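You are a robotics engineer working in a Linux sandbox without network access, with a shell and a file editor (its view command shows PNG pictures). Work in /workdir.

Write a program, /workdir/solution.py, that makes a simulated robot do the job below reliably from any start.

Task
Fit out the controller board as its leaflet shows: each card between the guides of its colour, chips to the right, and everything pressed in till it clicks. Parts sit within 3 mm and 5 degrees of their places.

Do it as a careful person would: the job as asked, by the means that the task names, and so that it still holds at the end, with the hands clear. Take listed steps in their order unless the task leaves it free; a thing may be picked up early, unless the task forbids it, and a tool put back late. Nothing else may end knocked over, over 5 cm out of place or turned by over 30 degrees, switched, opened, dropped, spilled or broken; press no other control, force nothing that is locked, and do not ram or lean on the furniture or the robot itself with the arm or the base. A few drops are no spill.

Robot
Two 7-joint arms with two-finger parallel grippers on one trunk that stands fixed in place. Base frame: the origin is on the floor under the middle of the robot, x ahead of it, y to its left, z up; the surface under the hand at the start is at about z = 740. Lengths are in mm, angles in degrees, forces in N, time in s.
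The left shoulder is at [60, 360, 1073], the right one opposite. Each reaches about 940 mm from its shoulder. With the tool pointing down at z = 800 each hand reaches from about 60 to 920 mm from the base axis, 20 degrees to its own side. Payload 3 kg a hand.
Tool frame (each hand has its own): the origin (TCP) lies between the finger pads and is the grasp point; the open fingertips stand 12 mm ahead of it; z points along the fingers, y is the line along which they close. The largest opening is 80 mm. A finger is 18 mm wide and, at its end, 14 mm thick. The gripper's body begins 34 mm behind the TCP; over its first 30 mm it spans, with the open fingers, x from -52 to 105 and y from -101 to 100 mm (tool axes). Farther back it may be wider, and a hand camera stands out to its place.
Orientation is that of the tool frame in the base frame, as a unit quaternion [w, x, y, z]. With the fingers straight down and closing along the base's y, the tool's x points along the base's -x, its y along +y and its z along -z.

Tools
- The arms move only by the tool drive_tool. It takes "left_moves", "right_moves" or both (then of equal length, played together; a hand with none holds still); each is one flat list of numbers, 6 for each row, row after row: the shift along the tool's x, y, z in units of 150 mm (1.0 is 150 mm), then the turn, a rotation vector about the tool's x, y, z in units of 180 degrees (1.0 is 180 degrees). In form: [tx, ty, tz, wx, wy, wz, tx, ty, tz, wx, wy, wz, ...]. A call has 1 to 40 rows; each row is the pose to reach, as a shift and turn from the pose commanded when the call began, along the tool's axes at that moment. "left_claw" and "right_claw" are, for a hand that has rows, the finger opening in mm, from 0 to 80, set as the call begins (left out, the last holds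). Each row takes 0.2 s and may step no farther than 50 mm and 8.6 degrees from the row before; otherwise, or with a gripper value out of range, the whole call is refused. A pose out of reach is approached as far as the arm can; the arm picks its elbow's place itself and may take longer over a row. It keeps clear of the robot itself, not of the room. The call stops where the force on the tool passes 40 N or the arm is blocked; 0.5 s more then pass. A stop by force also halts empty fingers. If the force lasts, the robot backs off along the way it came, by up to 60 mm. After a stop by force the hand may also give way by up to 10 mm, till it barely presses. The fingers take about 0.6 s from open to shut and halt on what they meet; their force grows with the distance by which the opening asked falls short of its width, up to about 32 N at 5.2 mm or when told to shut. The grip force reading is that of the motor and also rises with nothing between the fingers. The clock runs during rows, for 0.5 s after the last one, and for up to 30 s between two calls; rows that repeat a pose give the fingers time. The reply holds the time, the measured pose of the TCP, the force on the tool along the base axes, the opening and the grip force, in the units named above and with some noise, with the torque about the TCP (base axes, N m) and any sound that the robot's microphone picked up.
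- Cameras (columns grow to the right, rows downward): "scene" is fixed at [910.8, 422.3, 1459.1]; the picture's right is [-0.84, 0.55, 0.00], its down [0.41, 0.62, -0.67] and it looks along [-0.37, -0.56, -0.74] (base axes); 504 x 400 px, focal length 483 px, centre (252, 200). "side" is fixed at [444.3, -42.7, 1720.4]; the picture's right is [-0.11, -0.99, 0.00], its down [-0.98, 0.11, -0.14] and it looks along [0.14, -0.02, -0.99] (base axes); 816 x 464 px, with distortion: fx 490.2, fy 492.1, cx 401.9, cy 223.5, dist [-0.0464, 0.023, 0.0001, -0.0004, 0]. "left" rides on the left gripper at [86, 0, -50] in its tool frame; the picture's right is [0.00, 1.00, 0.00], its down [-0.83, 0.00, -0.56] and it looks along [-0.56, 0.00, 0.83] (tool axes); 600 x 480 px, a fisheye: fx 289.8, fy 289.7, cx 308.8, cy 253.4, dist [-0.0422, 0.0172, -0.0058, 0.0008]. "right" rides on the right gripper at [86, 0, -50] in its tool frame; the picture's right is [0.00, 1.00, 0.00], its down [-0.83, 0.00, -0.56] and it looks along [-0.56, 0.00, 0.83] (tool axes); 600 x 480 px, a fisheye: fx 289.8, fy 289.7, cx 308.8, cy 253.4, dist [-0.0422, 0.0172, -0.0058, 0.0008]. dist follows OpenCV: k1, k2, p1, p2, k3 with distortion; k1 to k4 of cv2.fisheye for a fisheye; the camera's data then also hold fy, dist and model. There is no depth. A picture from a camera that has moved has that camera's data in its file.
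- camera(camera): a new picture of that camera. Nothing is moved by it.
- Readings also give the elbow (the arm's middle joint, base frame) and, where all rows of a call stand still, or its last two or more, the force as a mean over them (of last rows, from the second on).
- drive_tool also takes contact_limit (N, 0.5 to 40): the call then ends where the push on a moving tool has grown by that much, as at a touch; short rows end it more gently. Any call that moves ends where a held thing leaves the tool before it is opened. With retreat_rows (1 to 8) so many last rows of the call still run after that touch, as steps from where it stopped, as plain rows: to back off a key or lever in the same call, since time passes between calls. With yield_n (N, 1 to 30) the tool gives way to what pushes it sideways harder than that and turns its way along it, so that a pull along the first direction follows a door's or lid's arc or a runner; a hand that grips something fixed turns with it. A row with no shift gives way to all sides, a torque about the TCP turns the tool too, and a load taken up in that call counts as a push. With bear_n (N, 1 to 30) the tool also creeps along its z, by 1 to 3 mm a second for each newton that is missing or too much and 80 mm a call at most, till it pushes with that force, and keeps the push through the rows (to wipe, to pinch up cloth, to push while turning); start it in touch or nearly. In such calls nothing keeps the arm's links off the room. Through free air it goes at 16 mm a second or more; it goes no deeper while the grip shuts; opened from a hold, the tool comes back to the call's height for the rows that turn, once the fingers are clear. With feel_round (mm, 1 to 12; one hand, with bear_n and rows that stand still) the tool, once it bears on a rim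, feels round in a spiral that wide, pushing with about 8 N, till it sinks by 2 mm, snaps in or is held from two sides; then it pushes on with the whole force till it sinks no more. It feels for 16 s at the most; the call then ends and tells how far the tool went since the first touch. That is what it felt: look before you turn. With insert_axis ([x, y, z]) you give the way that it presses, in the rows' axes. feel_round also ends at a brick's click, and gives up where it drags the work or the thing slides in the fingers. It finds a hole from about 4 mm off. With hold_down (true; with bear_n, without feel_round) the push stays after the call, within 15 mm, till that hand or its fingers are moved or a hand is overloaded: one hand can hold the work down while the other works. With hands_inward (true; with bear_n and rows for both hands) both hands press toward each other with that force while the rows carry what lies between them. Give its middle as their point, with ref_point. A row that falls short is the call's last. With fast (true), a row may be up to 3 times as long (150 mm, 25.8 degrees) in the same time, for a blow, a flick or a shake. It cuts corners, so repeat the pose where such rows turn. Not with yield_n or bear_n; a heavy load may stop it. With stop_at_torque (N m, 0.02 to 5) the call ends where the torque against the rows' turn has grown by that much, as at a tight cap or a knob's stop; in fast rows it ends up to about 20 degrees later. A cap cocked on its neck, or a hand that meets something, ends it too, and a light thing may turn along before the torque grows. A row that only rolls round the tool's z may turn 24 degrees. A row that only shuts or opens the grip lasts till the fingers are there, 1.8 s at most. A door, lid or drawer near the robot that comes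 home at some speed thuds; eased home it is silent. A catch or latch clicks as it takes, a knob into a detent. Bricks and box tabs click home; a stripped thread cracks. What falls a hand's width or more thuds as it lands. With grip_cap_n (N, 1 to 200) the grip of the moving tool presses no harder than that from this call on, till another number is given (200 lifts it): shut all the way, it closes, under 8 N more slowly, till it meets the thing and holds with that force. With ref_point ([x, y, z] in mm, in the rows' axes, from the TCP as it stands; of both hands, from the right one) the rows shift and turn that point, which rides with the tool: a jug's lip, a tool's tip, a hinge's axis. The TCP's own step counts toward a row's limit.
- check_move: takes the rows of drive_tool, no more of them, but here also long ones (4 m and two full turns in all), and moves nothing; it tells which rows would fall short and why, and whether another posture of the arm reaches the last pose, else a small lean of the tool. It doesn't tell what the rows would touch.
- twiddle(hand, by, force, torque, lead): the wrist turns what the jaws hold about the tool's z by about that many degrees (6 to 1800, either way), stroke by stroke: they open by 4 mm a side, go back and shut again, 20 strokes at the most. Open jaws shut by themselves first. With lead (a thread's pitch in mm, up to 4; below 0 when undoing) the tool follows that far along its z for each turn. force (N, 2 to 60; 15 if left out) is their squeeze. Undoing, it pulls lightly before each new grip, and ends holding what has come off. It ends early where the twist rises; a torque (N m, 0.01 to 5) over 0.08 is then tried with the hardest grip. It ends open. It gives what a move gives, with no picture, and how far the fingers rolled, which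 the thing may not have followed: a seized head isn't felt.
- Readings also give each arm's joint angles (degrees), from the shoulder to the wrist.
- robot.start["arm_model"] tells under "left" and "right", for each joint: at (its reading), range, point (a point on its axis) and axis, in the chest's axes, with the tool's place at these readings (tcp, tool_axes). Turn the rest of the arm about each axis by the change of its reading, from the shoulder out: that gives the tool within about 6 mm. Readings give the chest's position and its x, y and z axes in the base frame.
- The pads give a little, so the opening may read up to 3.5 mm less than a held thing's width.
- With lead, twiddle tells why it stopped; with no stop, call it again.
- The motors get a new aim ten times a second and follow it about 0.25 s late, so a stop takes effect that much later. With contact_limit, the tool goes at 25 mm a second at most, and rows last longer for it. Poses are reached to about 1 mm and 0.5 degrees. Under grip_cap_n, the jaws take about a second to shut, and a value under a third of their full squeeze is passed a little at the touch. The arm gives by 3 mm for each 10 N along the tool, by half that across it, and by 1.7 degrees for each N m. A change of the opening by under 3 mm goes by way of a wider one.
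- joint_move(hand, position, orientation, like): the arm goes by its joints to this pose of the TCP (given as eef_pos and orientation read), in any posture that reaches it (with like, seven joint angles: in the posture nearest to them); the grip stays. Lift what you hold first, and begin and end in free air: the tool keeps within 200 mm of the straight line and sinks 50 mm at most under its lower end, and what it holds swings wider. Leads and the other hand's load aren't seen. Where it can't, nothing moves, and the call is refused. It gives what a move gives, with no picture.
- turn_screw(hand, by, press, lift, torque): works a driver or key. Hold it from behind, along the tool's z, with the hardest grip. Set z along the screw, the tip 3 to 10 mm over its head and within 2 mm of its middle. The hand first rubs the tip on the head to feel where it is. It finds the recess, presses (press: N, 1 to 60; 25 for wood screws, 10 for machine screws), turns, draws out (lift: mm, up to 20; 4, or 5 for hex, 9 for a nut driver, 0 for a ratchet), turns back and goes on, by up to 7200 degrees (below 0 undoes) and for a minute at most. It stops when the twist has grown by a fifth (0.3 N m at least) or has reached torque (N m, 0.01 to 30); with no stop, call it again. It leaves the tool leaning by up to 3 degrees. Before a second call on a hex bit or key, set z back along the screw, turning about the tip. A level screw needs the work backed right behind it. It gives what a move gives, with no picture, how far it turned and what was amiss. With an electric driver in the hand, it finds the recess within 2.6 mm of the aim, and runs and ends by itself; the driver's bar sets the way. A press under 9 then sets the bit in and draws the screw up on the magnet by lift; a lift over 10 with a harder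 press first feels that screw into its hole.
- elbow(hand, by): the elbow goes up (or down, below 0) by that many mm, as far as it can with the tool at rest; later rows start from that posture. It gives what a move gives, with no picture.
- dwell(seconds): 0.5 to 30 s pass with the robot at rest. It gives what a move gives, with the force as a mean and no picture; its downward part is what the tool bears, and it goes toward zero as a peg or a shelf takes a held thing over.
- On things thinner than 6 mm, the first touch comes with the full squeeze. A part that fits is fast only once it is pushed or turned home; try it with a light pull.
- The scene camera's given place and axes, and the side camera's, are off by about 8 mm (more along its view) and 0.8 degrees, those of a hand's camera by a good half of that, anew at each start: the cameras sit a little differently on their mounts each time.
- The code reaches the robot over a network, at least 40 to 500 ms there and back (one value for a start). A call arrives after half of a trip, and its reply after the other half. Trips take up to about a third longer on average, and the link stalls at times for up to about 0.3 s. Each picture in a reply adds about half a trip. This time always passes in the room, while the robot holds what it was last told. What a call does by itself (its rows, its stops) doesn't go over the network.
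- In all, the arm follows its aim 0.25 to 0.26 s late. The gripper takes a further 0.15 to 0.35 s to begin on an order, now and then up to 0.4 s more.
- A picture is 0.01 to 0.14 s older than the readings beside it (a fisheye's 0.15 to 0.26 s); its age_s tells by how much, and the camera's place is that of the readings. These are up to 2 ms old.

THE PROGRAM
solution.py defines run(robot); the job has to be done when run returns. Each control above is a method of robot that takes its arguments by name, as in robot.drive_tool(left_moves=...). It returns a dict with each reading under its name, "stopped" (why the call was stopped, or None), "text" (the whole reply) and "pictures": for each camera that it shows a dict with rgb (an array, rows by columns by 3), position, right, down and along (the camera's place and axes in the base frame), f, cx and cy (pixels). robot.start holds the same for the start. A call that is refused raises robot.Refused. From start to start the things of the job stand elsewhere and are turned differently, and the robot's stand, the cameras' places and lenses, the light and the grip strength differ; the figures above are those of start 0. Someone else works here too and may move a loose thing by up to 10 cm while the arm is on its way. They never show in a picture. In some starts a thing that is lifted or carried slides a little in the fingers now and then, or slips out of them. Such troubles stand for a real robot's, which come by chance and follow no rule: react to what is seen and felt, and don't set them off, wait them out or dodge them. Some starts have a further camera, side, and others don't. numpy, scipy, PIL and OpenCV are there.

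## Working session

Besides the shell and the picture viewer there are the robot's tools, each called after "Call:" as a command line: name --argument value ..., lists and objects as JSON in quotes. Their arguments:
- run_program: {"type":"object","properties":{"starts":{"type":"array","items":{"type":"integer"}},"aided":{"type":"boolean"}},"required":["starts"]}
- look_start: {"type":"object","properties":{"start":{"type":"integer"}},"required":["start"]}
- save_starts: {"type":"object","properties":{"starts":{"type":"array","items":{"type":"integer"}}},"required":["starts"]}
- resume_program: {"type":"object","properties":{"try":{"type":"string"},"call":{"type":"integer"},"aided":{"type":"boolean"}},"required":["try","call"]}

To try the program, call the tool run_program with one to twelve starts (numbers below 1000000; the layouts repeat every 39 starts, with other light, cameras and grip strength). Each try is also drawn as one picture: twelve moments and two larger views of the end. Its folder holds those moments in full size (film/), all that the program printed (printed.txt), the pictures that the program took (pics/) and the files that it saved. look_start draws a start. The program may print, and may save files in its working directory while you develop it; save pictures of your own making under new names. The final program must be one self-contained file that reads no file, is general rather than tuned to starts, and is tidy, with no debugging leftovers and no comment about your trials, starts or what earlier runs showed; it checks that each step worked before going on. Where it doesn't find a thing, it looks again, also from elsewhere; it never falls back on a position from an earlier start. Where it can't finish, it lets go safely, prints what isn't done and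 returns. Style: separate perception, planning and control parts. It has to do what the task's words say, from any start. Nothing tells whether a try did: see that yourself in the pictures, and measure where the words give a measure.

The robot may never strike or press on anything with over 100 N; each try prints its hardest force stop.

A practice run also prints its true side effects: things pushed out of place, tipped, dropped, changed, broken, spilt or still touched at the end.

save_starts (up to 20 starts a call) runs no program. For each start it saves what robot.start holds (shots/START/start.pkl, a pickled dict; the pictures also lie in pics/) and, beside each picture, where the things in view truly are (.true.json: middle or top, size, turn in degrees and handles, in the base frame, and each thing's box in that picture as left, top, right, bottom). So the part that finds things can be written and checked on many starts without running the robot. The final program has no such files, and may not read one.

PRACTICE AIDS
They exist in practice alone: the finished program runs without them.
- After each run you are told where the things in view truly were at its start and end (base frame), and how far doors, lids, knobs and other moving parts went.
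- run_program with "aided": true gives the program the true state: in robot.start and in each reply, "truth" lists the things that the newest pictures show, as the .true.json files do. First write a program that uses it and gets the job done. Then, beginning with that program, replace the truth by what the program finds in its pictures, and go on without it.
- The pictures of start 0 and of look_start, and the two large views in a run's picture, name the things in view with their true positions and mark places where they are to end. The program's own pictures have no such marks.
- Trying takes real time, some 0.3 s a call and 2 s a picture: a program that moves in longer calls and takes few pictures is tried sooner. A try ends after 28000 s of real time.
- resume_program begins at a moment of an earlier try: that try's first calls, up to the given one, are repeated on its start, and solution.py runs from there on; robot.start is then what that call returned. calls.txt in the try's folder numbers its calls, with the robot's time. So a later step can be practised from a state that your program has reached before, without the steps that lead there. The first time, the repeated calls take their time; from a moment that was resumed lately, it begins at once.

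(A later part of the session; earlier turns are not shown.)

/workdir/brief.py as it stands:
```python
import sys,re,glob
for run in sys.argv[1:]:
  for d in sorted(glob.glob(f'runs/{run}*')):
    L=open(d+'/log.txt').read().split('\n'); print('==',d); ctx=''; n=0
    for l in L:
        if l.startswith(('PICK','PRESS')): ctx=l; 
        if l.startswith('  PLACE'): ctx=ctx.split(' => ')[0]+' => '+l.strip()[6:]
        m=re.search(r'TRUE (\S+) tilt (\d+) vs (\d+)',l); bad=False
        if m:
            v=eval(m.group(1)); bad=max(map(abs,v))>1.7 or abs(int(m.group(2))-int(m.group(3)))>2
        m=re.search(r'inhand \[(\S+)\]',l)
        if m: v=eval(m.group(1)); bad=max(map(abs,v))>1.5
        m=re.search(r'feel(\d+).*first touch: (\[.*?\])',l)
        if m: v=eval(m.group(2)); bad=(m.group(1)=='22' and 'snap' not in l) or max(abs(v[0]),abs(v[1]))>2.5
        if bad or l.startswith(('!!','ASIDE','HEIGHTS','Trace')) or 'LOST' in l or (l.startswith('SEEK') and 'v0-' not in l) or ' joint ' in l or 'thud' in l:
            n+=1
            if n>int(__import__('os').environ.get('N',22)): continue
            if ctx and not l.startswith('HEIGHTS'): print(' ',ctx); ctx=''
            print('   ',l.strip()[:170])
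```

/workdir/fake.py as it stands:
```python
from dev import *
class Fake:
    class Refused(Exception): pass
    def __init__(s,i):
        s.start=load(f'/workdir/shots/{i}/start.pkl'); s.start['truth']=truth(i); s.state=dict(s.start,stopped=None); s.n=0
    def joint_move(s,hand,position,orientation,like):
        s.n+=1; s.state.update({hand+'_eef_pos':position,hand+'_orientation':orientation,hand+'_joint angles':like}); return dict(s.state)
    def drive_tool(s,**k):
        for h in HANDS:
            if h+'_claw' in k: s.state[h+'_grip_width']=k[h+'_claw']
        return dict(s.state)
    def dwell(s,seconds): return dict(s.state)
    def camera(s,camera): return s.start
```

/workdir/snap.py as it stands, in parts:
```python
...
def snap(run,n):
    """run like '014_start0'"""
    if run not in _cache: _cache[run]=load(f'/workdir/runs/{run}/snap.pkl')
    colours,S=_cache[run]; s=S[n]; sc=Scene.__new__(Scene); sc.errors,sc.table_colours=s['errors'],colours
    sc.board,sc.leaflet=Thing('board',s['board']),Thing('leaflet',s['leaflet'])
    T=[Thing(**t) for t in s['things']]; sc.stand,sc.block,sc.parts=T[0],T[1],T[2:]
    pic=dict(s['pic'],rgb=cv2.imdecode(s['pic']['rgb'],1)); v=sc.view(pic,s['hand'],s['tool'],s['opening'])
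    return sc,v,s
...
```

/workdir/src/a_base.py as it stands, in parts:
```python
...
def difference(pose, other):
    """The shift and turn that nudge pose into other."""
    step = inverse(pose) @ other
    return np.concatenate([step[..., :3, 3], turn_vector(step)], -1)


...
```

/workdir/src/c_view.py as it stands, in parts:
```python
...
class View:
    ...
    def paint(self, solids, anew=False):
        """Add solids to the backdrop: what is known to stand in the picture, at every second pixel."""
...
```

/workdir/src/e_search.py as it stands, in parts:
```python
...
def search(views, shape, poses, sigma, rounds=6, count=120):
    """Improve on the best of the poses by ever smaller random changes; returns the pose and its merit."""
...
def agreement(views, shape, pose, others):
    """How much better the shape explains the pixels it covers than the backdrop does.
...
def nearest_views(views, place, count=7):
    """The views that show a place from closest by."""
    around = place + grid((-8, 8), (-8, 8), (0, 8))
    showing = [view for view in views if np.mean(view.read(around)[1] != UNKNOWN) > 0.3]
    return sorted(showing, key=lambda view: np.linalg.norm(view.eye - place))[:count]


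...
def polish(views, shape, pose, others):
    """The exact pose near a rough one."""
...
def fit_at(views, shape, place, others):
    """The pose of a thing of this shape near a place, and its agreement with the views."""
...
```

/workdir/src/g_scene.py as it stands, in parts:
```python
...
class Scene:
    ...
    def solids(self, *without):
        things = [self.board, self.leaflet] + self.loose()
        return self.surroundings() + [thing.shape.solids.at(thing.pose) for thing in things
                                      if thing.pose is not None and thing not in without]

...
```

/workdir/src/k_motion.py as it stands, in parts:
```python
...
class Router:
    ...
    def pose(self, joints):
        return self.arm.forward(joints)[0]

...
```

```bash
cd /workdir; for d in runs/*; do [ -f $d/log.txt ] && grep -H -B2 -A4 "left the tool" $d/log.txt | cut -c1-220 | sed 's/runs\///; s/\/log.txt//' ; done | head -150
```

```text
014_start0-    #70 121s l grope4 [560.,0.2,826.5] F[-0.7,0.3,-0.2] w22.1 
014_start0-    #71 122s l drive [560.,0.1,826.6] F[-0.1,0.2,0.8] w12.6 
014_start0:    #73 124s l joint [560.8,-0.9,926.6] F[-0.3,-0.3,0.5] w0.0 the held thing left the tool; the commanded pose i
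014_start0-!! #73 the left arm was stopped on its way
014_start0-    #74 125s l drive [560.8,-0.9,926.2] F[0.1,0.2,0.] w0.0 
014_start0-SEEK v18-21 [('red card', '[578.6,-51.,763.] up-0.36')] lost []
014_start0-PICK #87 red card [578.6,-51.,763.] left w44 open58 tilt11 cost22.2
015_start0-    #210 324s r drive [483.3,-150.5,764.7] F[0.,0.5,0.] w16.1 
015_start0-    v44 TRUE [-0.5,0.3,0.2] tilt 0 vs 0
015_start0:    #215 328s r joint [484.3,-150.2,830.] F[-2.,0.4,2.1] w0.0 the held thing left the tool; the commanded pose i
015_start0-!! #215 the right arm was stopped on its way
015_start0-    #216 329s r drive [484.7,-150.5,827.8] F[-0.3,-0.6,-0.2] w0.0 
015_start0-SEEK v45-48 [('memory cell', '[482.2,-145.6,757.] up1.00')] lost []
015_start0-PICK #229 memory cell [482.2,-145.6,757.] right w17 open31 tilt5 cost4.4
015_start456-!! #610 the fuse did not go in
015_start456-  PLACE #612 table tool[548.5,-269.3,752.9] tilt0 rel43
015_start456:    #613 938s r joint [535.2,-172.2,862.8] F[-0.5,-0.4,-0.5] w0.0 heard: thud the held thing left the tool; the commanded pose i
015_start456-!! #613 the right arm was stopped on its way
015_start456-    #614 939s r drive [534.9,-170.9,863.] F[0.3,0.3,-0.1] w0.0 
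015_start456-SEEK v116-119 [('fuse', '[542.1,-151.1,744.5] up0.00')] lost []
015_start456-PICK #626 fuse [542.1,-151.1,744.5] left w29 open43 tilt50 cost23.8
018_start470-    #100 198s l grope4 [554.8,61.1,826.6] F[0.3,0.4,-0.3] w27.0 
018_start470-    #101 200s l drive [554.6,61.,826.7] F[-1.3,-0.1,0.5] w12.4 
018_start470:    #103 202s l joint [554.6,61.2,867.6] F[-0.7,0.6,0.6] w0.0 the held thing left the tool; the commanded pose i
018_start470-!! #103 the left arm was stopped on its way
018_start470-    #104 203s l drive [554.3,61.,866.9] F[-0.4,0.2,0.] w0.0 
018_start470-SEEK v21-24 [('green card', '[534.7,-22.2,747.3] up0.09')] lost []
018_start470-!! #117 there is no way to take a green card to its place
018_start479-    #84 140s l grope4 [555.1,217.2,828.8] F[0.2,-0.4,0.] w22.2 
018_start479-    #85 141s l drive [555.2,217.2,829.] F[-0.4,-0.3,-0.2] w12.5 
018_start479:    #87 143s l joint [556.2,217.2,899.5] F[-1.,0.7,1.8] w0.2 the held thing left the tool; the commanded pose i
018_start479-!! #87 the left arm was stopped on its way
018_start479-    #88 144s l drive [557.,216.9,898.6] F[-0.5,0.2,0.5] w0.2 
018_start479-SEEK v19-22 [('yellow card', '[553.5,217.5,821.4] up1.00')] lost []
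018_start479-PICK #101 yellow card [553.5,217.5,821.4] left w13 open22 tilt3 cost7.9
018_start482-    #84 177s r grope4 [518.,99.7,829.1] F[-0.3,-0.2,0.3] w21.3 
018_start482-    #85 178s r drive [518.,99.8,829.3] F[-1.5,0.1,-1.3] w12.2 
018_start482:    #86 181s r joint [518.5,99.4,869.3] F[0.5,-0.2,0.] w0.0 the held thing left the tool; the commanded pose i
018_start482-!! #86 the right arm was stopped on its way
018_start482:    #87 182s r drive [518.5,99.4,869.2] F[-0.4,0.6,0.2] w0.0 the held thing left the tool; the commanded pose i
018_start482-SEEK v19-22 [('yellow card', '[523.3,84.8,776.9] up0.01')] lost []
018_start482-PICK #101 blue card [518.1,64.5,821.4] left w44 open58 tilt42 cost11.2
018_start482-    #102 215s l drive [489.9,115.9,893.2] F[0.7,0.,-0.1] w58.8 
018_start482-    v23 track blue card [0.3,0.2,-0.] [0.,0.,0.] g0.64
--
018_start482-    #189 369s l grope4 [386.1,204.7,756.5] F[-0.1,0.2,0.5] w58.1 
018_start482-    #190 371s l drive [386.1,204.6,756.5] F[-0.3,-0.5,-0.2] w43.0 
018_start482:    #192 373s l joint [385.8,205.2,796.6] F[-0.3,-0.1,-0.3] w0.0 the held thing left the tool; the commanded pose i
018_start482-!! #192 the left arm was stopped on its way
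018_start482-    #193 375s l drive [385.9,205.1,796.5] F[-0.1,0.5,-0.1] w0.0 
018_start482-SEEK v34-36 [('blue card', '[381.1,201.6,749.8] up0.00')] lost []
018_start482-PICK #204 blue card [381.1,201.6,749.8] left w44 open58 tilt45 cost21.0
018_start484-    #84 144s l grope4 [568.5,238.7,829.5] F[-0.7,0.1,-0.2] w22.6 
018_start484-    #85 145s l drive [568.4,238.9,829.5] F[0.,-0.3,0.4] w12.3 
018_start484:    #87 147s l joint [568.9,238.4,887.5] F[-2.5,0.1,2.3] w0.0 the held thing left the tool; the commanded pose i
018_start484-!! #87 the left arm was stopped on its way
018_start484-    #88 148s l drive [568.6,238.9,884.6] F[0.,-0.2,0.7] w0.0 
018_start484-SEEK v19-22 [('yellow card', '[535.3,241.4,821.5] up0.80')] lost []
018_start484-PICK #101 yellow card [535.3,241.4,821.5] right w13 open27 tilt42 cost8.4
020_start470-    #24 264s r grope2.5 [513.2,-18.2,787.3] F[0.4,0.8,0.2] w56.4 
020_start470-ASIDE
020_start470:    #27 271s r joint [386.1,77.4,870.8] F[0.3,0.9,-0.3] w3.7 heard: thud the held thing left the tool; the commanded pose i
020_start470-!! #27 the right arm was stopped on its way
020_start470-ASIDE
020_start470-    #30 278s r grope3 [379.7,80.1,755.1] F[0.5,-0.4,0.3] w0.1 the force on the tool changed by as much as was as
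020_start470-    #31 279s r drive [379.7,80.1,755.2] F[-0.3,0.1,-1.] w15.2 
--
020_start470-    #121 445s r grope2.5 [446.1,27.,784.8] F[-0.7,-0.5,0.1] w43.4 
020_start470-  PLACE #123 home tool[737.4,17.6,839.4] tilt60 rel58
020_start470:    #124 451s r joint [582.2,55.9,915.3] F[-0.1,-0.2,-0.9] w0.2 the held thing left the tool; the commanded pose i
020_start470-!! #124 the right arm was stopped on its way
020_start470-    #125 452s r drive [582.6,55.4,915.] F[-0.1,-0.2,0.1] w0.2 
020_start470-SEEK v30-33 [('green card', '[641.6,69.3,759.] up-0.18')] lost []
020_start470-PICK #139 green card [641.6,69.3,759.] right w44 open58 tilt10 cost22.5
021_start526-    #388 731s r drive [622.9,167.,830.] F[0.2,1.6,-0.1] w12.3 
021_start526-    #390 734s r grope2.5 [622.8,171.4,858.1] F[0.4,-0.2,-0.1] w0.0 
021_start526:    #391 735s r joint [622.8,171.4,858.6] F[0.,-0.7,0.4] w0.0 the held thing left the tool; the commanded pose i
021_start526-!! #391 the right arm was stopped on its way
021_start526-    #393 738s r drive [622.7,171.5,858.1] F[0.9,-0.3,-0.3] w0.0 
021_start526-SEEK v68-81 [('blue card', '[622.8,168.9,821.4] up1.00')] lost []
021_start526-PICK #438 blue card [622.8,168.9,821.4] left w13 open27 tilt15 cost6.8
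021_start535-    #197 368s r drive [654.6,77.3,831.5] F[0.6,0.5,-0.1] w12.2 
021_start535-    #199 372s r grope2.5 [655.2,81.5,859.5] F[0.1,-1.1,0.5] w0.2 
021_start535:    #200 373s r joint [655.6,81.2,860.7] F[0.,-0.8,0.] w0.2 the held thing left the tool; the commanded pose i
021_start535-!! #200 the right arm was stopped on its way
021_start535-    #202 375s r drive [655.2,81.5,859.8] F[-0.1,1.1,0.] w0.2 
021_start535-SEEK v35-38 [('blue card', '[655.2,80.,821.4] up1.00')] lost []
021_start535-PICK #216 blue card [655.2,80.,821.4] right w13 open27 tilt20 cost6.7
--
021_start535-    #255 474s r grope2.5 [693.6,-323.3,819.6] F[0.2,0.,-0.7] w20.0 
021_start535-  PLACE #257 loosely tool[862.,-156.1,814.9] tilt10 rel35
021_start535:    #258 479s r joint [795.7,-257.9,904.1] F[0.1,-0.2,-0.5] w0.3 heard: thud the held thing left the tool; the commanded pose i
021_start535-!! #258 the right arm was stopped on its way
021_start535-    #260 481s r drive [795.6,-258.,904.1] F[0.5,0.4,0.5] w0.3 
021_start535-SEEK v43-46 [('relay', '[752.4,-378.8,750.5] up0.00')] lost []
021_start535-PICK #272 relay [752.4,-378.8,750.5] right w28 open42 tilt10 cost24.3
--
021_start535-    v53 TRUE [-0.8,-0.2,4.2] tilt 1 vs 0
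021_start535-    #334 610s r grope2.5 [861.7,-156.1,818.7] F[0.5,0.6,-2.1] w19.9 the force on the tool changed by as much as was as
021_start535:    #335 614s r feel3/3 [860.7,-159.7,819.] F[-0.6,-0.2,1.1] w0.0 first touch: [-1.1, -3.4, 0.6] the held thing left the tool; the commanded pose i
021_start535-    #336 615s r grope12 [861.4,-158.5,829.9] F[-0.3,-0.8,0.2] w0.0 
021_start535-!! #337 the relay has left the fingers
021_start535-    #339 618s r drive [861.5,-156.,829.8] F[0.7,-0.1,0.4] w0.0 
021_start535-SEEK v54-67 [('relay', '[860.6,-158.1,788.2] up0.99')] lost []
```

```bash
cd /workdir; N=60 python brief.py 021_start526 | cut -c1-260; cat snap.py t_plan.py t_s.py par.sh; cat N13
```

```text
== runs/021_start526
  PICK #120 blue card [623.5,168.6,821.4] right w13 open27 tilt15 cost6.3 => #132 home tool[787.4,-8.,839.9] tilt15 rel19
    !! INJECTED blue card [787.2,-6.5,927.3]
    !! #138 dropped on purpose
    SEEK v24-27 [('blue card', '[810.8,-108.1,774.3] up-0.03')] lost []
  PICK #193 blue card [621.2,132.6,821.4] right w13 open27 tilt15 cost6.3
    !! INJECTED blue card [619.5,134.8,903.2]
    !! #207 dropped on purpose
    SEEK v34-47 [('blue card', '[625.,134.7,821.4] up1.00')] lost []
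  PICK #254 blue card [625.,134.7,821.4] left w13 open27 tilt15 cost6.7
    v48 LOST ['stand', 'blue card']
    !! #258 something is no longer where it was
    SEEK v49-52 [('stand', '[621.7,136.4,753.5] up1.00'), ('blue card', '[622.6,135.3,821.4] up1.00')] lost []
  PICK #271 blue card [622.6,135.3,821.4] left w13 open27 tilt15 cost6.7 => #283 home tool[787.4,-8.,841.] tilt15 rel19
    v54 TRUE [-2.3,-1.2,-1.1] tilt 20 vs 0
    #289 514s l feel22/3 [793.6,-8.3,869.6] F[-0.2,-0.9,2.1] w12.3 first touch: [7.1, -0.5, -12.1] it sank and bears again, or is held from two sides
    #293 538s l feel22/4 [795.3,-7.8,868.8] F[-3.2,0.4,8.] w12.3 first touch: [6.2, 1.3, -3.8]
    #297 552s l feel22/6 [794.8,-10.1,868.9] F[1.,0.1,0.6] w12.3 first touch: [6.9, -2.0, -12.3] it sank and bears again, or is held from two sides
    !! #298 the blue card did not go in
    ASIDE
    SEEK v55-58 [('blue card', '[401.2,-193.2,749.8] up0.00')] lost []
  PICK #318 blue card [401.2,-193.2,749.8] left w44 open58 tilt30 cost17.8
    !! #321 the left arm refused a move: it found no way there; nothing moved
    !! halving [23.,9.4,0.,111.5,-4.2,73.8,-14.5] [61.7,51.7,-1.,67.8,-7.7,89.3,-15.2]
    !! #322 the left arm refused a move: it found no way there; nothing moved
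    !! halving [41.3,30.8,0.9,89.5,-6.6,81.8,-14.4] [61.7,51.7,-1.,67.8,-7.7,89.3,-15.2]
    !! #323 the left arm refused a move: it found no way there; nothing moved
    !! halving [50.5,41.4,1.3,78.5,-7.8,85.8,-14.4] [61.7,51.7,-1.,67.8,-7.7,89.3,-15.2]
    !! #324 the left arm refused a move: it found no way there; nothing moved
  PICK #324 blue card [401.2,-193.2,749.8] left w44 open58 tilt30 cost17.8
    !! #325 the left arm refused a move: it found no way there; nothing moved
    !! halving [54.2,46.4,2.8,73.5,-9.5,87.2,-13.8] [58.,49.1,0.9,70.7,-8.6,88.3,-104.5]
    !! #326 the left arm refused a move: it found no way there; nothing moved
    !! halving [54.7,47.6,3.8,72.4,-10.3,87.5,-58.5] [58.,49.1,0.9,70.7,-8.6,88.3,-104.5]
    !! #326 the left arm refused a move: it found no way there; nothing moved
    !! halving [54.7,47.6,3.8,72.4,-10.3,87.5,-58.5] [56.3,48.3,2.4,71.5,-9.5,87.9,-81.5]
    !! #327 the left arm refused a move: it found no way there; nothing moved
  PICK #327 blue card [401.2,-193.2,749.8] left w44 open58 tilt30 cost21.8
    !! #328 the left arm refused a move: it found no way there; nothing moved
    !! halving [53.4,47.9,6.1,72.3,-12.,87.6,-69.] [61.7,51.7,-1.,67.8,-7.7,89.3,-15.2]
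    !! #328 the left arm refused a move: it found no way there; nothing moved
    !! halving [53.4,47.9,6.1,72.3,-12.,87.6,-69.] [57.6,49.8,2.5,70.,-9.9,88.4,-42.1]
    !! #328 the left arm refused a move: it found no way there; nothing moved
    !! halving [53.4,47.9,6.1,72.3,-12.,87.6,-69.] [55.5,48.9,4.3,71.2,-10.9,88.,-55.6]
    !! #328 the left arm refused a move: it found no way there; nothing moved
  PICK #328 blue card [401.2,-193.2,749.8] left w44 open58 tilt30 cost21.8
    !! #329 the left arm refused a move: it found no way there; nothing moved
    !! halving [53.4,47.9,6.1,72.3,-12.,87.6,-69.] [61.7,51.7,-1.,67.8,-7.7,89.3,-195.2]
    !! #329 the left arm refused a move: it found no way there; nothing moved
    !! halving [53.4,47.9,6.1,72.3,-12.,87.6,-69.] [57.6,49.8,2.5,70.,-9.9,88.4,-132.1]
    !! #329 the left arm refused a move: it found no way there; nothing moved
    !! halving [53.4,47.9,6.1,72.3,-12.,87.6,-69.] [55.5,48.9,4.3,71.2,-10.9,88.,-100.6]
    !! #329 the left arm refused a move: it found no way there; nothing moved
  PICK #329 blue card [401.2,-193.2,749.8] left w44 open58 tilt0 cost25.6 => #339 table tool[404.4,-120.,754.2] tilt0 rel58
    !! INJECTED blue card [404.6,-122.1,864.1]
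    #341 642s l drive [404.7,-122.,864.] F[-0.2,-0.1,-1.3] w68.3 heard: thud
    !! #342 dropped on purpose
    SEEK v60-63 [('blue card', '[401.4,-121.2,749.8] up0.00')] lost []
  PICK #357 blue card [401.4,-121.2,749.8] left w44 open58 tilt45 cost17.0 => #368 slot tool[624.1,174.8,830.6] tilt42 rel58
    v65 TRUE [-1.3,-0.1,3.4] tilt 1 vs 3
    v66 TRUE [-0.4,-0.6,2.6] tilt 1 vs 3
    #378 712s l feel3/3 [623.9,178.9,832.5] F[-0.4,-0.9,1.3] w42.9 first touch: [0.4, 2.9, -21.9] it sank and bears again, or is held from two sides
  PICK #380 blue card [623.3,168.4,821.4] right w13 open27 tilt15 cost6.3
    #391 735s r joint [622.8,171.4,858.6] F[0.,-0.7,0.4] w0.0 the held thing left the tool; the commanded pose i
    !! #391 the right arm was stopped on its way
    SEEK v68-81 [('blue card', '[622.8,168.9,821.4] up1.00')] lost []
  PICK #537 fuse [505.1,29.3,744.5] right w29 open43 tilt30 cost19.2 => #550 slot tool[625.5,-192.8,770.5] tilt60 rel43
    v93 TRUE [-1.8,-0.6,1.1] tilt 0 vs 0
    HEIGHTS v105 [0.,-0.2,0.2,0.1,0.4,0.2,0.1,1.,0.6,0.2,0.1,-0.2,-0.3]
from data import *
_cache={}
def snap(run,n):
    """run like '014_start0'"""
    if run not in _cache: _cache[run]=load(f'/workdir/runs/{run}/snap.pkl')
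    colours,S=_cache[run]; s=S[n]; sc=Scene.__new__(Scene); sc.errors,sc.table_colours=s['errors'],colours
    sc.board,sc.leaflet=Thing('board',s['board']),Thing('leaflet',s['leaflet'])
    T=[Thing(**t) for t in s['things']]; sc.stand,sc.block,sc.parts=T[0],T[1],T[2:]
    pic=dict(s['pic'],rgb=cv2.imdecode(s['pic']['rgb'],1)); v=sc.view(pic,s['hand'],s['tool'],s['opening'])
    return sc,v,s
def overlay(v,things,box=None,scale=1.0,occl=(),gain=1.0):
    x0,y0,x1,y1=box or (0,0,600,480)
    im=cv2.resize(np.clip(v.rgb[y0:y1,x0:x1,::-1]*130*gain,0,255).astype(np.uint8),None,fx=scale,fy=scale,interpolation=cv2.INTER_CUBIC)
    for (s,p,col) in things:
        E=s.edges; P=carry(p,E[:,:3]); d=P-v.eye; r=np.linalg.norm(d,axis=1); dist,_=v.cast([s.solids.at(p)]+list(occl),d/r[:,None])
        a=np.einsum('ni,ni->n',E[:,6:9]@p[:3,:3].T,d)<0; b=np.einsum('ni,ni->n',E[:,9:12]@p[:3,:3].T,d)<0
        for q in v.project(P[(dist>r-1)&np.where(E[:,13]>0,a^b,a|b)]): cv2.circle(im,tuple(np.clip(((q-[x0,y0]+.5)*scale-.5)*16,-1e6,1e6).astype(int).tolist()),15,col,-1,cv2.LINE_AA,4)
    return im
MAG,YEL,CYA=(255,0,255),(0,255,255),(255,255,0)
if __name__=='__main__':
    ims=[]; lab=[]
    for a in sys.argv[1:]:
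        run,ns=a.split(':')
        for n in map(int,ns.split(',')):
            sc,v,s=snap(run,n); lab.append(n)
            if s['kind']:
                sh=SHAPES[s['kind']]; g=None
                th=[(sh,s['tool']@inverse(s['grip']),MAG)]+([(sh,s['tool']@inverse(g),MAG)] if g is not None else [])
                ims.append(overlay(v,th,(160,120,460,480),1.0))
            else: ims.append(overlay(v,[(t.shape,t.pose,MAG) for t in sc.loose() if t.pose is not None],occl=sc.solids()))
    mont(ims,4 if ims[0].shape[1]<400 else 2,'v/a.png',labels=lab)
from data import *
from fake import Fake
for n in map(int,sys.argv[1:]):
    sc,V,tags,TT=restore(n)
    for t,p in zip(sc.loose(),load(f'tmp/p{n}.pkl')): t.pose=p
    R=Fake(n%39); J=Job(R); J.scene=sc; t0=time.time(); early=J.shut_in(); print(n,sc.board.pose[:2,3].round(),early,round(time.time()-t0,1))
    out=[]
    for step,loosely in [(s,True) for s in early]+[(s,False) for s in range(13)]:
        kind=STEPS[step][0]; socket=sc.socket(step); t0=time.time(); txt=kind.split()[0]+':'
        for k in range(6):
            part=J.part_in(step)
            if part and (loosely or part.seated): break
            if part:
                p=Planner(J.arms,sc.solids(part),part.shape).press(socket); txt+=' press'+(p[0][0]+'%d'%np.degrees(np.arccos(min(1,-p[1][2,2]))) if p else 'NONE'); part.seated=True; part.pose=socket; continue
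            try: part,tr=J.next_transfer(kind,socket_stops(SHAPES[kind],socket)[loosely:])
            except Setback as e: txt+=' FAIL'; break
            tl=lambda P: round(np.degrees(np.arccos(min(1,-P[2,2]))))
            w=width_at(part.shape,tr.grip)
            txt+=f" {'' if part.kind==kind else '('+part.kind+')'}{tr.hand[0]}{w:.0f}+{tr.opening-w:.0f}/{tl(part.pose@tr.grip)}>{tr.stop.way}{tl(tr.target@tr.grip)}+{tr.release-w:.0f} z{tr.grip[2,3]-part.shape.body[2]-part.shape.half[2]:.0f} c{tr.cost:.1f}"
            part.pose=tr.target
            if tr.stop.final: part.step=step; part.seated=tr.stop.way=='home'
        out.append(txt+f' [{time.time()-t0:.0f}s]')
    print('  '+' | '.join(out),flush=True)
from snap import *
from fake import Fake
import resource
def show(J,part,step):
    t=time.time(); kind=part.kind
    p,tr=J.next_transfer(kind,socket_stops(SHAPES[kind],J.scene.socket(step))); T=p.pose@tr.grip
    print(p.kind,tr.hand,'open',tr.opening,'cost',round(tr.cost,1),tr.stop and tr.stop.way,'tool',T[:3,3],'z',T[:3,2],'y',T[:3,1],round(time.time()-t,1),'s',resource.getrusage(0).ru_maxrss//1000,'MB'); return p,tr,T
J=Job(Fake(1))
sc=snap('018_start470',22)[0]; vs=[snap('018_start470',i)[1] for i in range(21,25)]; old=[t.pose for t in sc.loose()]; t=time.time(); sc.seek(vs,True); print(time.time()-t); J.scene=sc; print(sc.parts[3].place,sc.parts[3].pose[2])
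for t,o in zip(sc.loose(),old):
    if o is not None and t.pose is not o: print(t.kind,None if t.pose is None else difference(o,t.pose))
print(J.snatch(sc.parts[3]).cost); p,tr,T=show(J,sc.parts[3],3)
sc,V,tags,TT=restore(433)
for t,q in zip(sc.loose(),load('tmp/p433.pkl')): t.pose=q
J.scene=sc; g=[p for p in sc.parts if p.kind=='green plug'][0]; p,tr,T=show(J,g,12)
#!/bin/bash
# par.sh script args... : split args over two processes
export OMP_NUM_THREADS=1 OPENBLAS_NUM_THREADS=1; s=$1; shift; a=("$@"); h=$(( (${#a[@]}+1)/2 ))
python $s "${a[@]:0:$h}" > tmp/o1 2>&1 & python $s "${a[@]:$h}" > tmp/o2 2>&1; wait; cat tmp/o1 tmp/o2
432 433 434 436 437 440 441 444 450 451 455 456
```

```bash
cd /workdir; cp -r src src_021; time ./par.sh t_plan.py $(cat N13) > tmp/plan_before.txt; head -c 2500 tmp/plan_before.txt
```

```text
432 [721.  -9.] [] 13.5
  white: l13+9/3>home0+14 z0 c6.8 [2s] | red: l13+9/3>home0+6 z-2 c7.7 [2s] | yellow: l13+9/3>home0+6 z0 c7.9 [1s] | green: l13+14/3>home0+6 z-2 c5.9 [2s] | blue: r13+14/3>home0+6 z-2 c5.9 [2s] | relay: r28+14/10>home10+14 z-4 c4.7 [7s] | relay: r44+14/20>table20+14 z-22 c15.1 r28+14/45>home45+14 z-2 c7.5 [6s] | memory: r17+14/5>home5+14 z-10 c4.4 [4s] | capacitor: r30+14/5>home5+14 z-10 c4.6 [4s] | fuse: r29+14/30>slot60+14 z-2 c19.4 r9+14/50>home50+9 z-2 c8.6 [8s] | fuse: r30+14/15>table15+14 z-15 c27.7 r29+14/30>slot60+14 z-4 c18.8 l9+14/40>home40+14 z3 c8.6 [6s] | orange: r21+14/5>home5+14 z-2 c4.8 [1s] | green: l14+14/15>home15+9 z3 c5.4 [1s]
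433 [719. -10.] [] 7.6
Traceback (most recent call last):
  File "/workdir/t_plan.py", line 19, in <module>
    txt+=f" {'' if part.kind==kind else '('+part.kind+')'}{tr.hand[0]}{w:.0f}+{tr.opening-w:.0f}/{tl(part.pose@tr.grip)}>{tr.stop.way}{tl(tr.target@tr.grip)}+{tr.release-w:.0f} z{tr.grip[2,3]-part.shape.body[2]-part.shape.half[2]:.0f} c{tr.cost:.1f}"
                                                                                                                          ^^^^^^^^^^^
AttributeError: 'NoneType' object has no attribute 'way'
441 [720. -10.] [] 13.6
  white: l13+9/3>home0+14 z0 c6.8 [2s] | red: l13+9/3>home0+6 z-2 c7.7 [2s] | yellow: l13+9/3>home0+6 z0 c7.9 [2s] | green: l13+14/3>home0+6 z-2 c5.9 [2s] | blue: r13+14/3>home0+6 z-2 c5.9 [2s] | relay: r28+14/5>home5+14 z-4 c5.2 [1s] | relay: r28+14/10>home10+14 z-4 c5.6 [1s] | memory: r17+14/5>home5+14 z-10 c4.4 [4s] | capacitor: r30+14/0>home0+14 z-7 c4.7 [3s] | fuse: l29+14/8>table15+14 z-7 c30.6 r29+14/50>slot40+14 z0 c22.6 r9+14/50>home50+9 z-2 c9.1 [14s] | fuse: r29+14/9>table10+14 z-10 c29.2 r29+14/50>loosely40+4 z0 c20.9 pressr0 [6s] | orange: r14+14/0>home0+9 z0 c4.9 [1s] | green: r14+14/15>home15+9 z3 c5.4 [1s]
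444 [770. -59.] [] 7.8
  white: l13+9/3>home0+14 z0 c6.8 [0s] | red: l13+9/6>home5+6 z0 c7.9 [0s] | yellow: l13+9/10>home10+6 z3 c8.3 [0s] | green: r13+14/10>home10+6 z0 c6.2 [0s] | blue: r13+14/6>home5+6 z0 c6.1 [0s] | relay: r28+14/10>home10+14 z-2 c5.7 [7s] | relay: r44+9/5>table5+14 z-22 c19.3 r28+14/45>home45+14 z3 c9.1 [7s] | memory: r17+14/5>home5+14 z-10 c4.4 [4s] | capacitor: r30+14/5>home5+14 z-10 c4.6 [4s] | fuse: r29+14/0>table0+14 z-10 c24.0 r29+14/30>slot60+14 z-4 c18.5 l9+14/40>home40+9 z3 c8.5 [15s] | fuse: l29+14/0>table0+14 z-7 c24.7 r29+14/30>slot60+14 z-4 c19.0 r9+14/45>home45+9 z6 c9.0 [6
real	2m53.973s
user	4m24.493s
sys	0m1.125s
```

```bash
cd /workdir; cat > tmp/t1.py <<'E'
import sys; sys.path.insert(0,'/workdir')
from snap import *
for a,b in ((34,48),(49,53)):
    sc=snap('021_start526',b)[0]; vs=[snap('021_start526',i)[1] for i in range(a,b)]
    t=sc.parts[4]; others=sc.solids(t)
    for v in vs: v.paint(others,anew=True)
    V=nearest_views(vs,t.place)
    print(agreement(V,t.shape,t.pose,others))
    t0=time.time(); p=polish(V,t.shape,search(V,t.shape,t.pose[None],np.array([4,4,4,8,8,3]))[0],others); print(agreement(V,t.shape,p,others),difference(t.pose,p),time.time()-t0)
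    t0=time.time(); p,g,ar=fit_at(V,t.shape,t.place,others); print(g,ar,difference(t.pose,p),time.time()-t0)
    print([x for x in snap('021_start526',b)[2]['truth'] if 'card' in x['name'] and abs(x['centre'][1]-135)<10 and x['centre'][0]<700])
E
python tmp/t1.py
```

```text
(np.float64(0.29825331455185916), np.float64(9059.592989341603))
(np.float64(0.4845753536979883), np.float64(9527.607317278424)) [-15.32  -1.72   4.7   -1.56  19.88  -0.3 ] 0.3888838291168213
0.48274623645183035 9548.471598234904 [-15.34  -1.78   4.71  -1.61  19.89  -0.35] 1.1813478469848633
[{'name': 'blue circuit card', 'centre': [624.0, 133.0, 789.0], 'size': [16.0, 70.0, 84.0], 'yaw': -94.0, 'tilt': 20, 'foot_top_z': [737.0, 840.0]}, {'name': 'card stand', 'centre': [621.0, 136.0, 753.0], 'size': [180.0, 82.0, 27.0], 'yaw': -94.0, 'tilt': 0, 'foot_top_z': [740.0, 767.0]}]
(np.float64(0.37331390991552055), np.float64(3893.4832258973565))
(np.float64(0.648821618098205), np.float64(3844.859049339038)) [-13.63  -1.4    4.52  -1.44  20.85  -0.11] 0.17816472053527832
0.5520627292765561 3851.847169207468 [ 1.29 -2.27  2.29 -1.68  8.68 -1.1 ] 0.8248684406280518
[{'name': 'blue circuit card', 'centre': [624.0, 133.0, 789.0], 'size': [16.0, 70.0, 84.0], 'yaw': -94.0, 'tilt': 20, 'foot_top_z': [737.0, 840.0]}, {'name': 'card stand', 'centre': [621.0, 136.0, 753.0], 'size': [180.0, 82.0, 27.0], 'yaw': -94.0, 'tilt': 0, 'foot_top_z': [740.0, 767.0]}]
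```

```bash
cd /workdir; for d in runs/01[3-9]* runs/02*; do [ -f $d/log.txt ] && awk -v d=$d '/^PICK/{p=$3} /PLACE.*loosely/{print d,p,$4,$5; on=1; next} /^(PICK|PRESS|ASIDE|SEEK|  PLACE)/{on=0} on&&/grope2.5|feel|TRUE/{print "     ",$0}' $d/log.txt | cut -c1-150 | sed 's/the force on the tool.*//'; done | head -120
```

```text
runs/015_start0 fuse tool[714.2,-115.2,793.3] tilt40
          v82 TRUE [0.6,0.,0.8] tilt 0 vs 0
          v83 TRUE [0.2,0.4,0.3] tilt 0 vs 0
          #423 678s r feel8/3 [713.4,-117.1,787.8] F[-0.3,1.2,1.] w28.1 first touch: [-1.2, -2.2, -6.8] it sank and bears again, or is held from two s
runs/015_start437 fuse tool[763.5,-103.5,798.6] tilt5
runs/015_start437 fuse tool[763.5,-103.5,798.6] tilt5
runs/015_start456 relay tool[861.8,-58.1,801.8] tilt30
          v16 TRUE [0.4,0.2,-0.] tilt 0 vs 0
          v17 TRUE [0.6,-0.2,0.5] tilt 0 vs 0
          #66 143s r feel8/3 [864.4,-56.5,795.1] F[0.2,-0.2,0.2] w20.6 first touch: [1.5, 1.1, -6.1] heard: snap it sank and bears again, or is held f
runs/015_start456 relay tool[861.6,-105.1,814.9] tilt15
          v40 TRUE [-0.1,0.2,1.2] tilt 1 vs 0
          v41 TRUE [-0.2,-0.,1.7] tilt 1 vs 0
          #194 351s r feel8/3 [861.6,-106.2,808.6] F[-1.4,-0.2,-0.6] w19.9 first touch: [0.0, -1.0, -6.2] heard: snap it sank and bears again, or is h
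runs/018_start474 fuse tool[713.6,-115.6,792.3] tilt40
          v38 TRUE [-0.3,-0.2,0.1] tilt 0 vs 0
          v39 TRUE [0.7,-0.4,0.6] tilt 0 vs 0
          #266 508s r grope2.5 [714.3,-115.2,793.2] F[1.3,0.6,-0.5] w28.3 
runs/018_start477 relay tool[763.3,-104.7,812.1] tilt0
          v27 TRUE [-0.3,0.8,0.1] tilt 1 vs 0
          #161 279s r grope2.5 [763.8,-104.8,813.8] F[0.,0.1,-0.2] w20.0 
          #162 291s r feel3/3 [762.9,-105.8,811.9] F[-0.1,0.3,0.4] w20.3 first touch: [-0.5, -0.9, -2.0] it sank and bears again, or is held from two 
runs/018_start480 fuse tool[713.4,-116.9,792.8] tilt40
          v44 TRUE [0.5,-0.1,0.4] tilt 0 vs 0
          v45 TRUE [-0.1,0.2,-0.5] tilt 0 vs 0
          #312 547s r grope2.5 [713.6,-116.6,793.7] F[1.,1.,-0.5] w28.3 
runs/018_start484 fuse tool[714.5,-114.3,793.7] tilt40
          v45 TRUE [-0.7,-0.3,0.5] tilt 2 vs 0
          v46 TRUE [-1.3,0.6,0.3] tilt 2 vs 0
          #305 535s r grope2.5 [714.3,-114.5,795.6] F[0.1,-0.1,0.3] w28.3 
          #306 541s r feel3/3 [713.7,-116.1,791.5] F[0.3,0.5,1.6] w28.3 first touch: [-0.9, -1.6, -4.0] it sank and bears again, or is held from two s
runs/018_start485 relay tool[861.8,-58.5,804.6] tilt35
          v15 TRUE [0.1,-0.1,0.6] tilt 0 vs 0
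          #62 124s r grope2.5 [862.2,-58.1,805.7] F[0.3,0.9,-0.7] w20.4 
          #63 129s r feel3/3 [861.1,-58.7,804.4] F[-0.4,1.,1.8] w20.4 first touch: [-0.9, -0.2, -1.5] it sank and bears again, or is held from two sid
runs/018_start485 relay tool[862.2,-105.5,806.8] tilt25
          v19 TRUE [-0.5,0.4,-0.5] tilt 0 vs 0
          #103 201s r grope2.5 [862.6,-105.1,808.1] F[1.3,0.4,-0.7] w20.2 
          #104 209s r feel3/3 [863.7,-104.4,805.9] F[1.3,-1.5,1.4] w20.2 first touch: [1.3, 0.6, -2.5] it sank and bears again, or is held from two si
runs/021_start526 fuse tool[764.5,-114.8,793.3] tilt40
          v98 TRUE [0.1,0.4,-0.2] tilt 0 vs 0
          v99 TRUE [0.4,0.1,0.7] tilt 0 vs 0
          #605 1124s r grope2.5 [764.2,-115.3,794.2] F[1.6,0.7,-0.3] w28.1 
runs/021_start529 relay tool[862.2,-58.8,802.4] tilt35
          v15 TRUE [-0.2,0.4,0.] tilt 0 vs 0
          #62 126s r grope2.5 [862.1,-58.1,804.] F[-0.8,-0.3,-0.4] w20.5 
          #63 143s r feel3/3 [862.3,-57.7,802.4] F[1.7,1.2,2.2] w20.6 first touch: [-0.2, 0.2, -0.9] 
          #66 149s r grope2.5 [862.,-58.6,804.5] F[0.5,0.8,0.4] w20.5 
          #67 166s r feel3/4 [861.1,-57.5,801.5] F[-0.3,-2.1,2.6] w20.5 first touch: [-1.3, 1.0, -2.1] 
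          #70 172s r grope2.5 [862.1,-58.3,804.3] F[-0.3,0.,-0.4] w20.5 
          #71 189s r feel3/6 [862.5,-57.7,801.7] F[-4.7,-3.3,3.7] w20.4 first touch: [0.2, 0.7, -2.0] 
runs/021_start529 relay tool[862.4,-58.8,801.9] tilt30
runs/021_start529 relay tool[860.2,-58.8,806.8] tilt30
          v41 TRUE [0.5,0.2,0.5] tilt 0 vs 0
          #201 410s r grope2.5 [860.2,-59.7,821.6] F[0.,0.9,0.5] w20.5 
          #202 419s r feel3/3 [862.5,-57.2,814.4] F[-0.1,-1.1,1.5] w20.5 first touch: [2.8, 1.8, -7.1] it sank and bears again, or is held from two si
runs/021_start529 relay tool[863.,-105.8,797.3] tilt25
          v54 TRUE [-0.7,0.2,0.7] tilt 1 vs 0
runs/021_start529 relay tool[858.6,-105.8,807.1] tilt45
          v70 TRUE [0.2,-0.5,0.3] tilt 2 vs 0
          v71 TRUE [0.6,-0.9,0.4] tilt 2 vs 0
          #356 697s r grope2.5 [858.6,-104.8,809.5] F[1.3,2.6,0.3] w20.5 
          #357 704s r feel3/3 [858.,-104.5,806.6] F[0.1,0.5,0.9] w20.5 first touch: [-0.7, 0.2, -2.5] it sank and bears again, or is held from two sid
runs/021_start535 relay tool[863.,-109.1,796.4] tilt25
          v15 TRUE [-0.2,-0.,-0.7] tilt 0 vs 0
          #64 126s r grope2.5 [863.2,-108.1,798.3] F[0.3,-0.9,-0.6] w20.6 
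          #65 133s r feel3/3 [863.8,-107.6,795.5] F[0.3,-0.7,2.3] w20.6 first touch: [0.3, 0.5, -2.1] it sank and bears again, or is held from two sid
runs/021_start535 relay tool[862.,-156.1,814.9] tilt10
runs/021_start535 relay tool[861.8,-156.1,814.5] tilt10
          v53 TRUE [-0.8,-0.2,4.2] tilt 1 vs 0
          #334 610s r grope2.5 [861.7,-156.1,818.7] F[0.5,0.6,-2.1] w19.9 
          #335 614s r feel3/3 [860.7,-159.7,819.] F[-0.6,-0.2,1.1] w0.0 first touch: [-1.1, -3.4, 0.6] the held thing left the tool; the commanded pos
```

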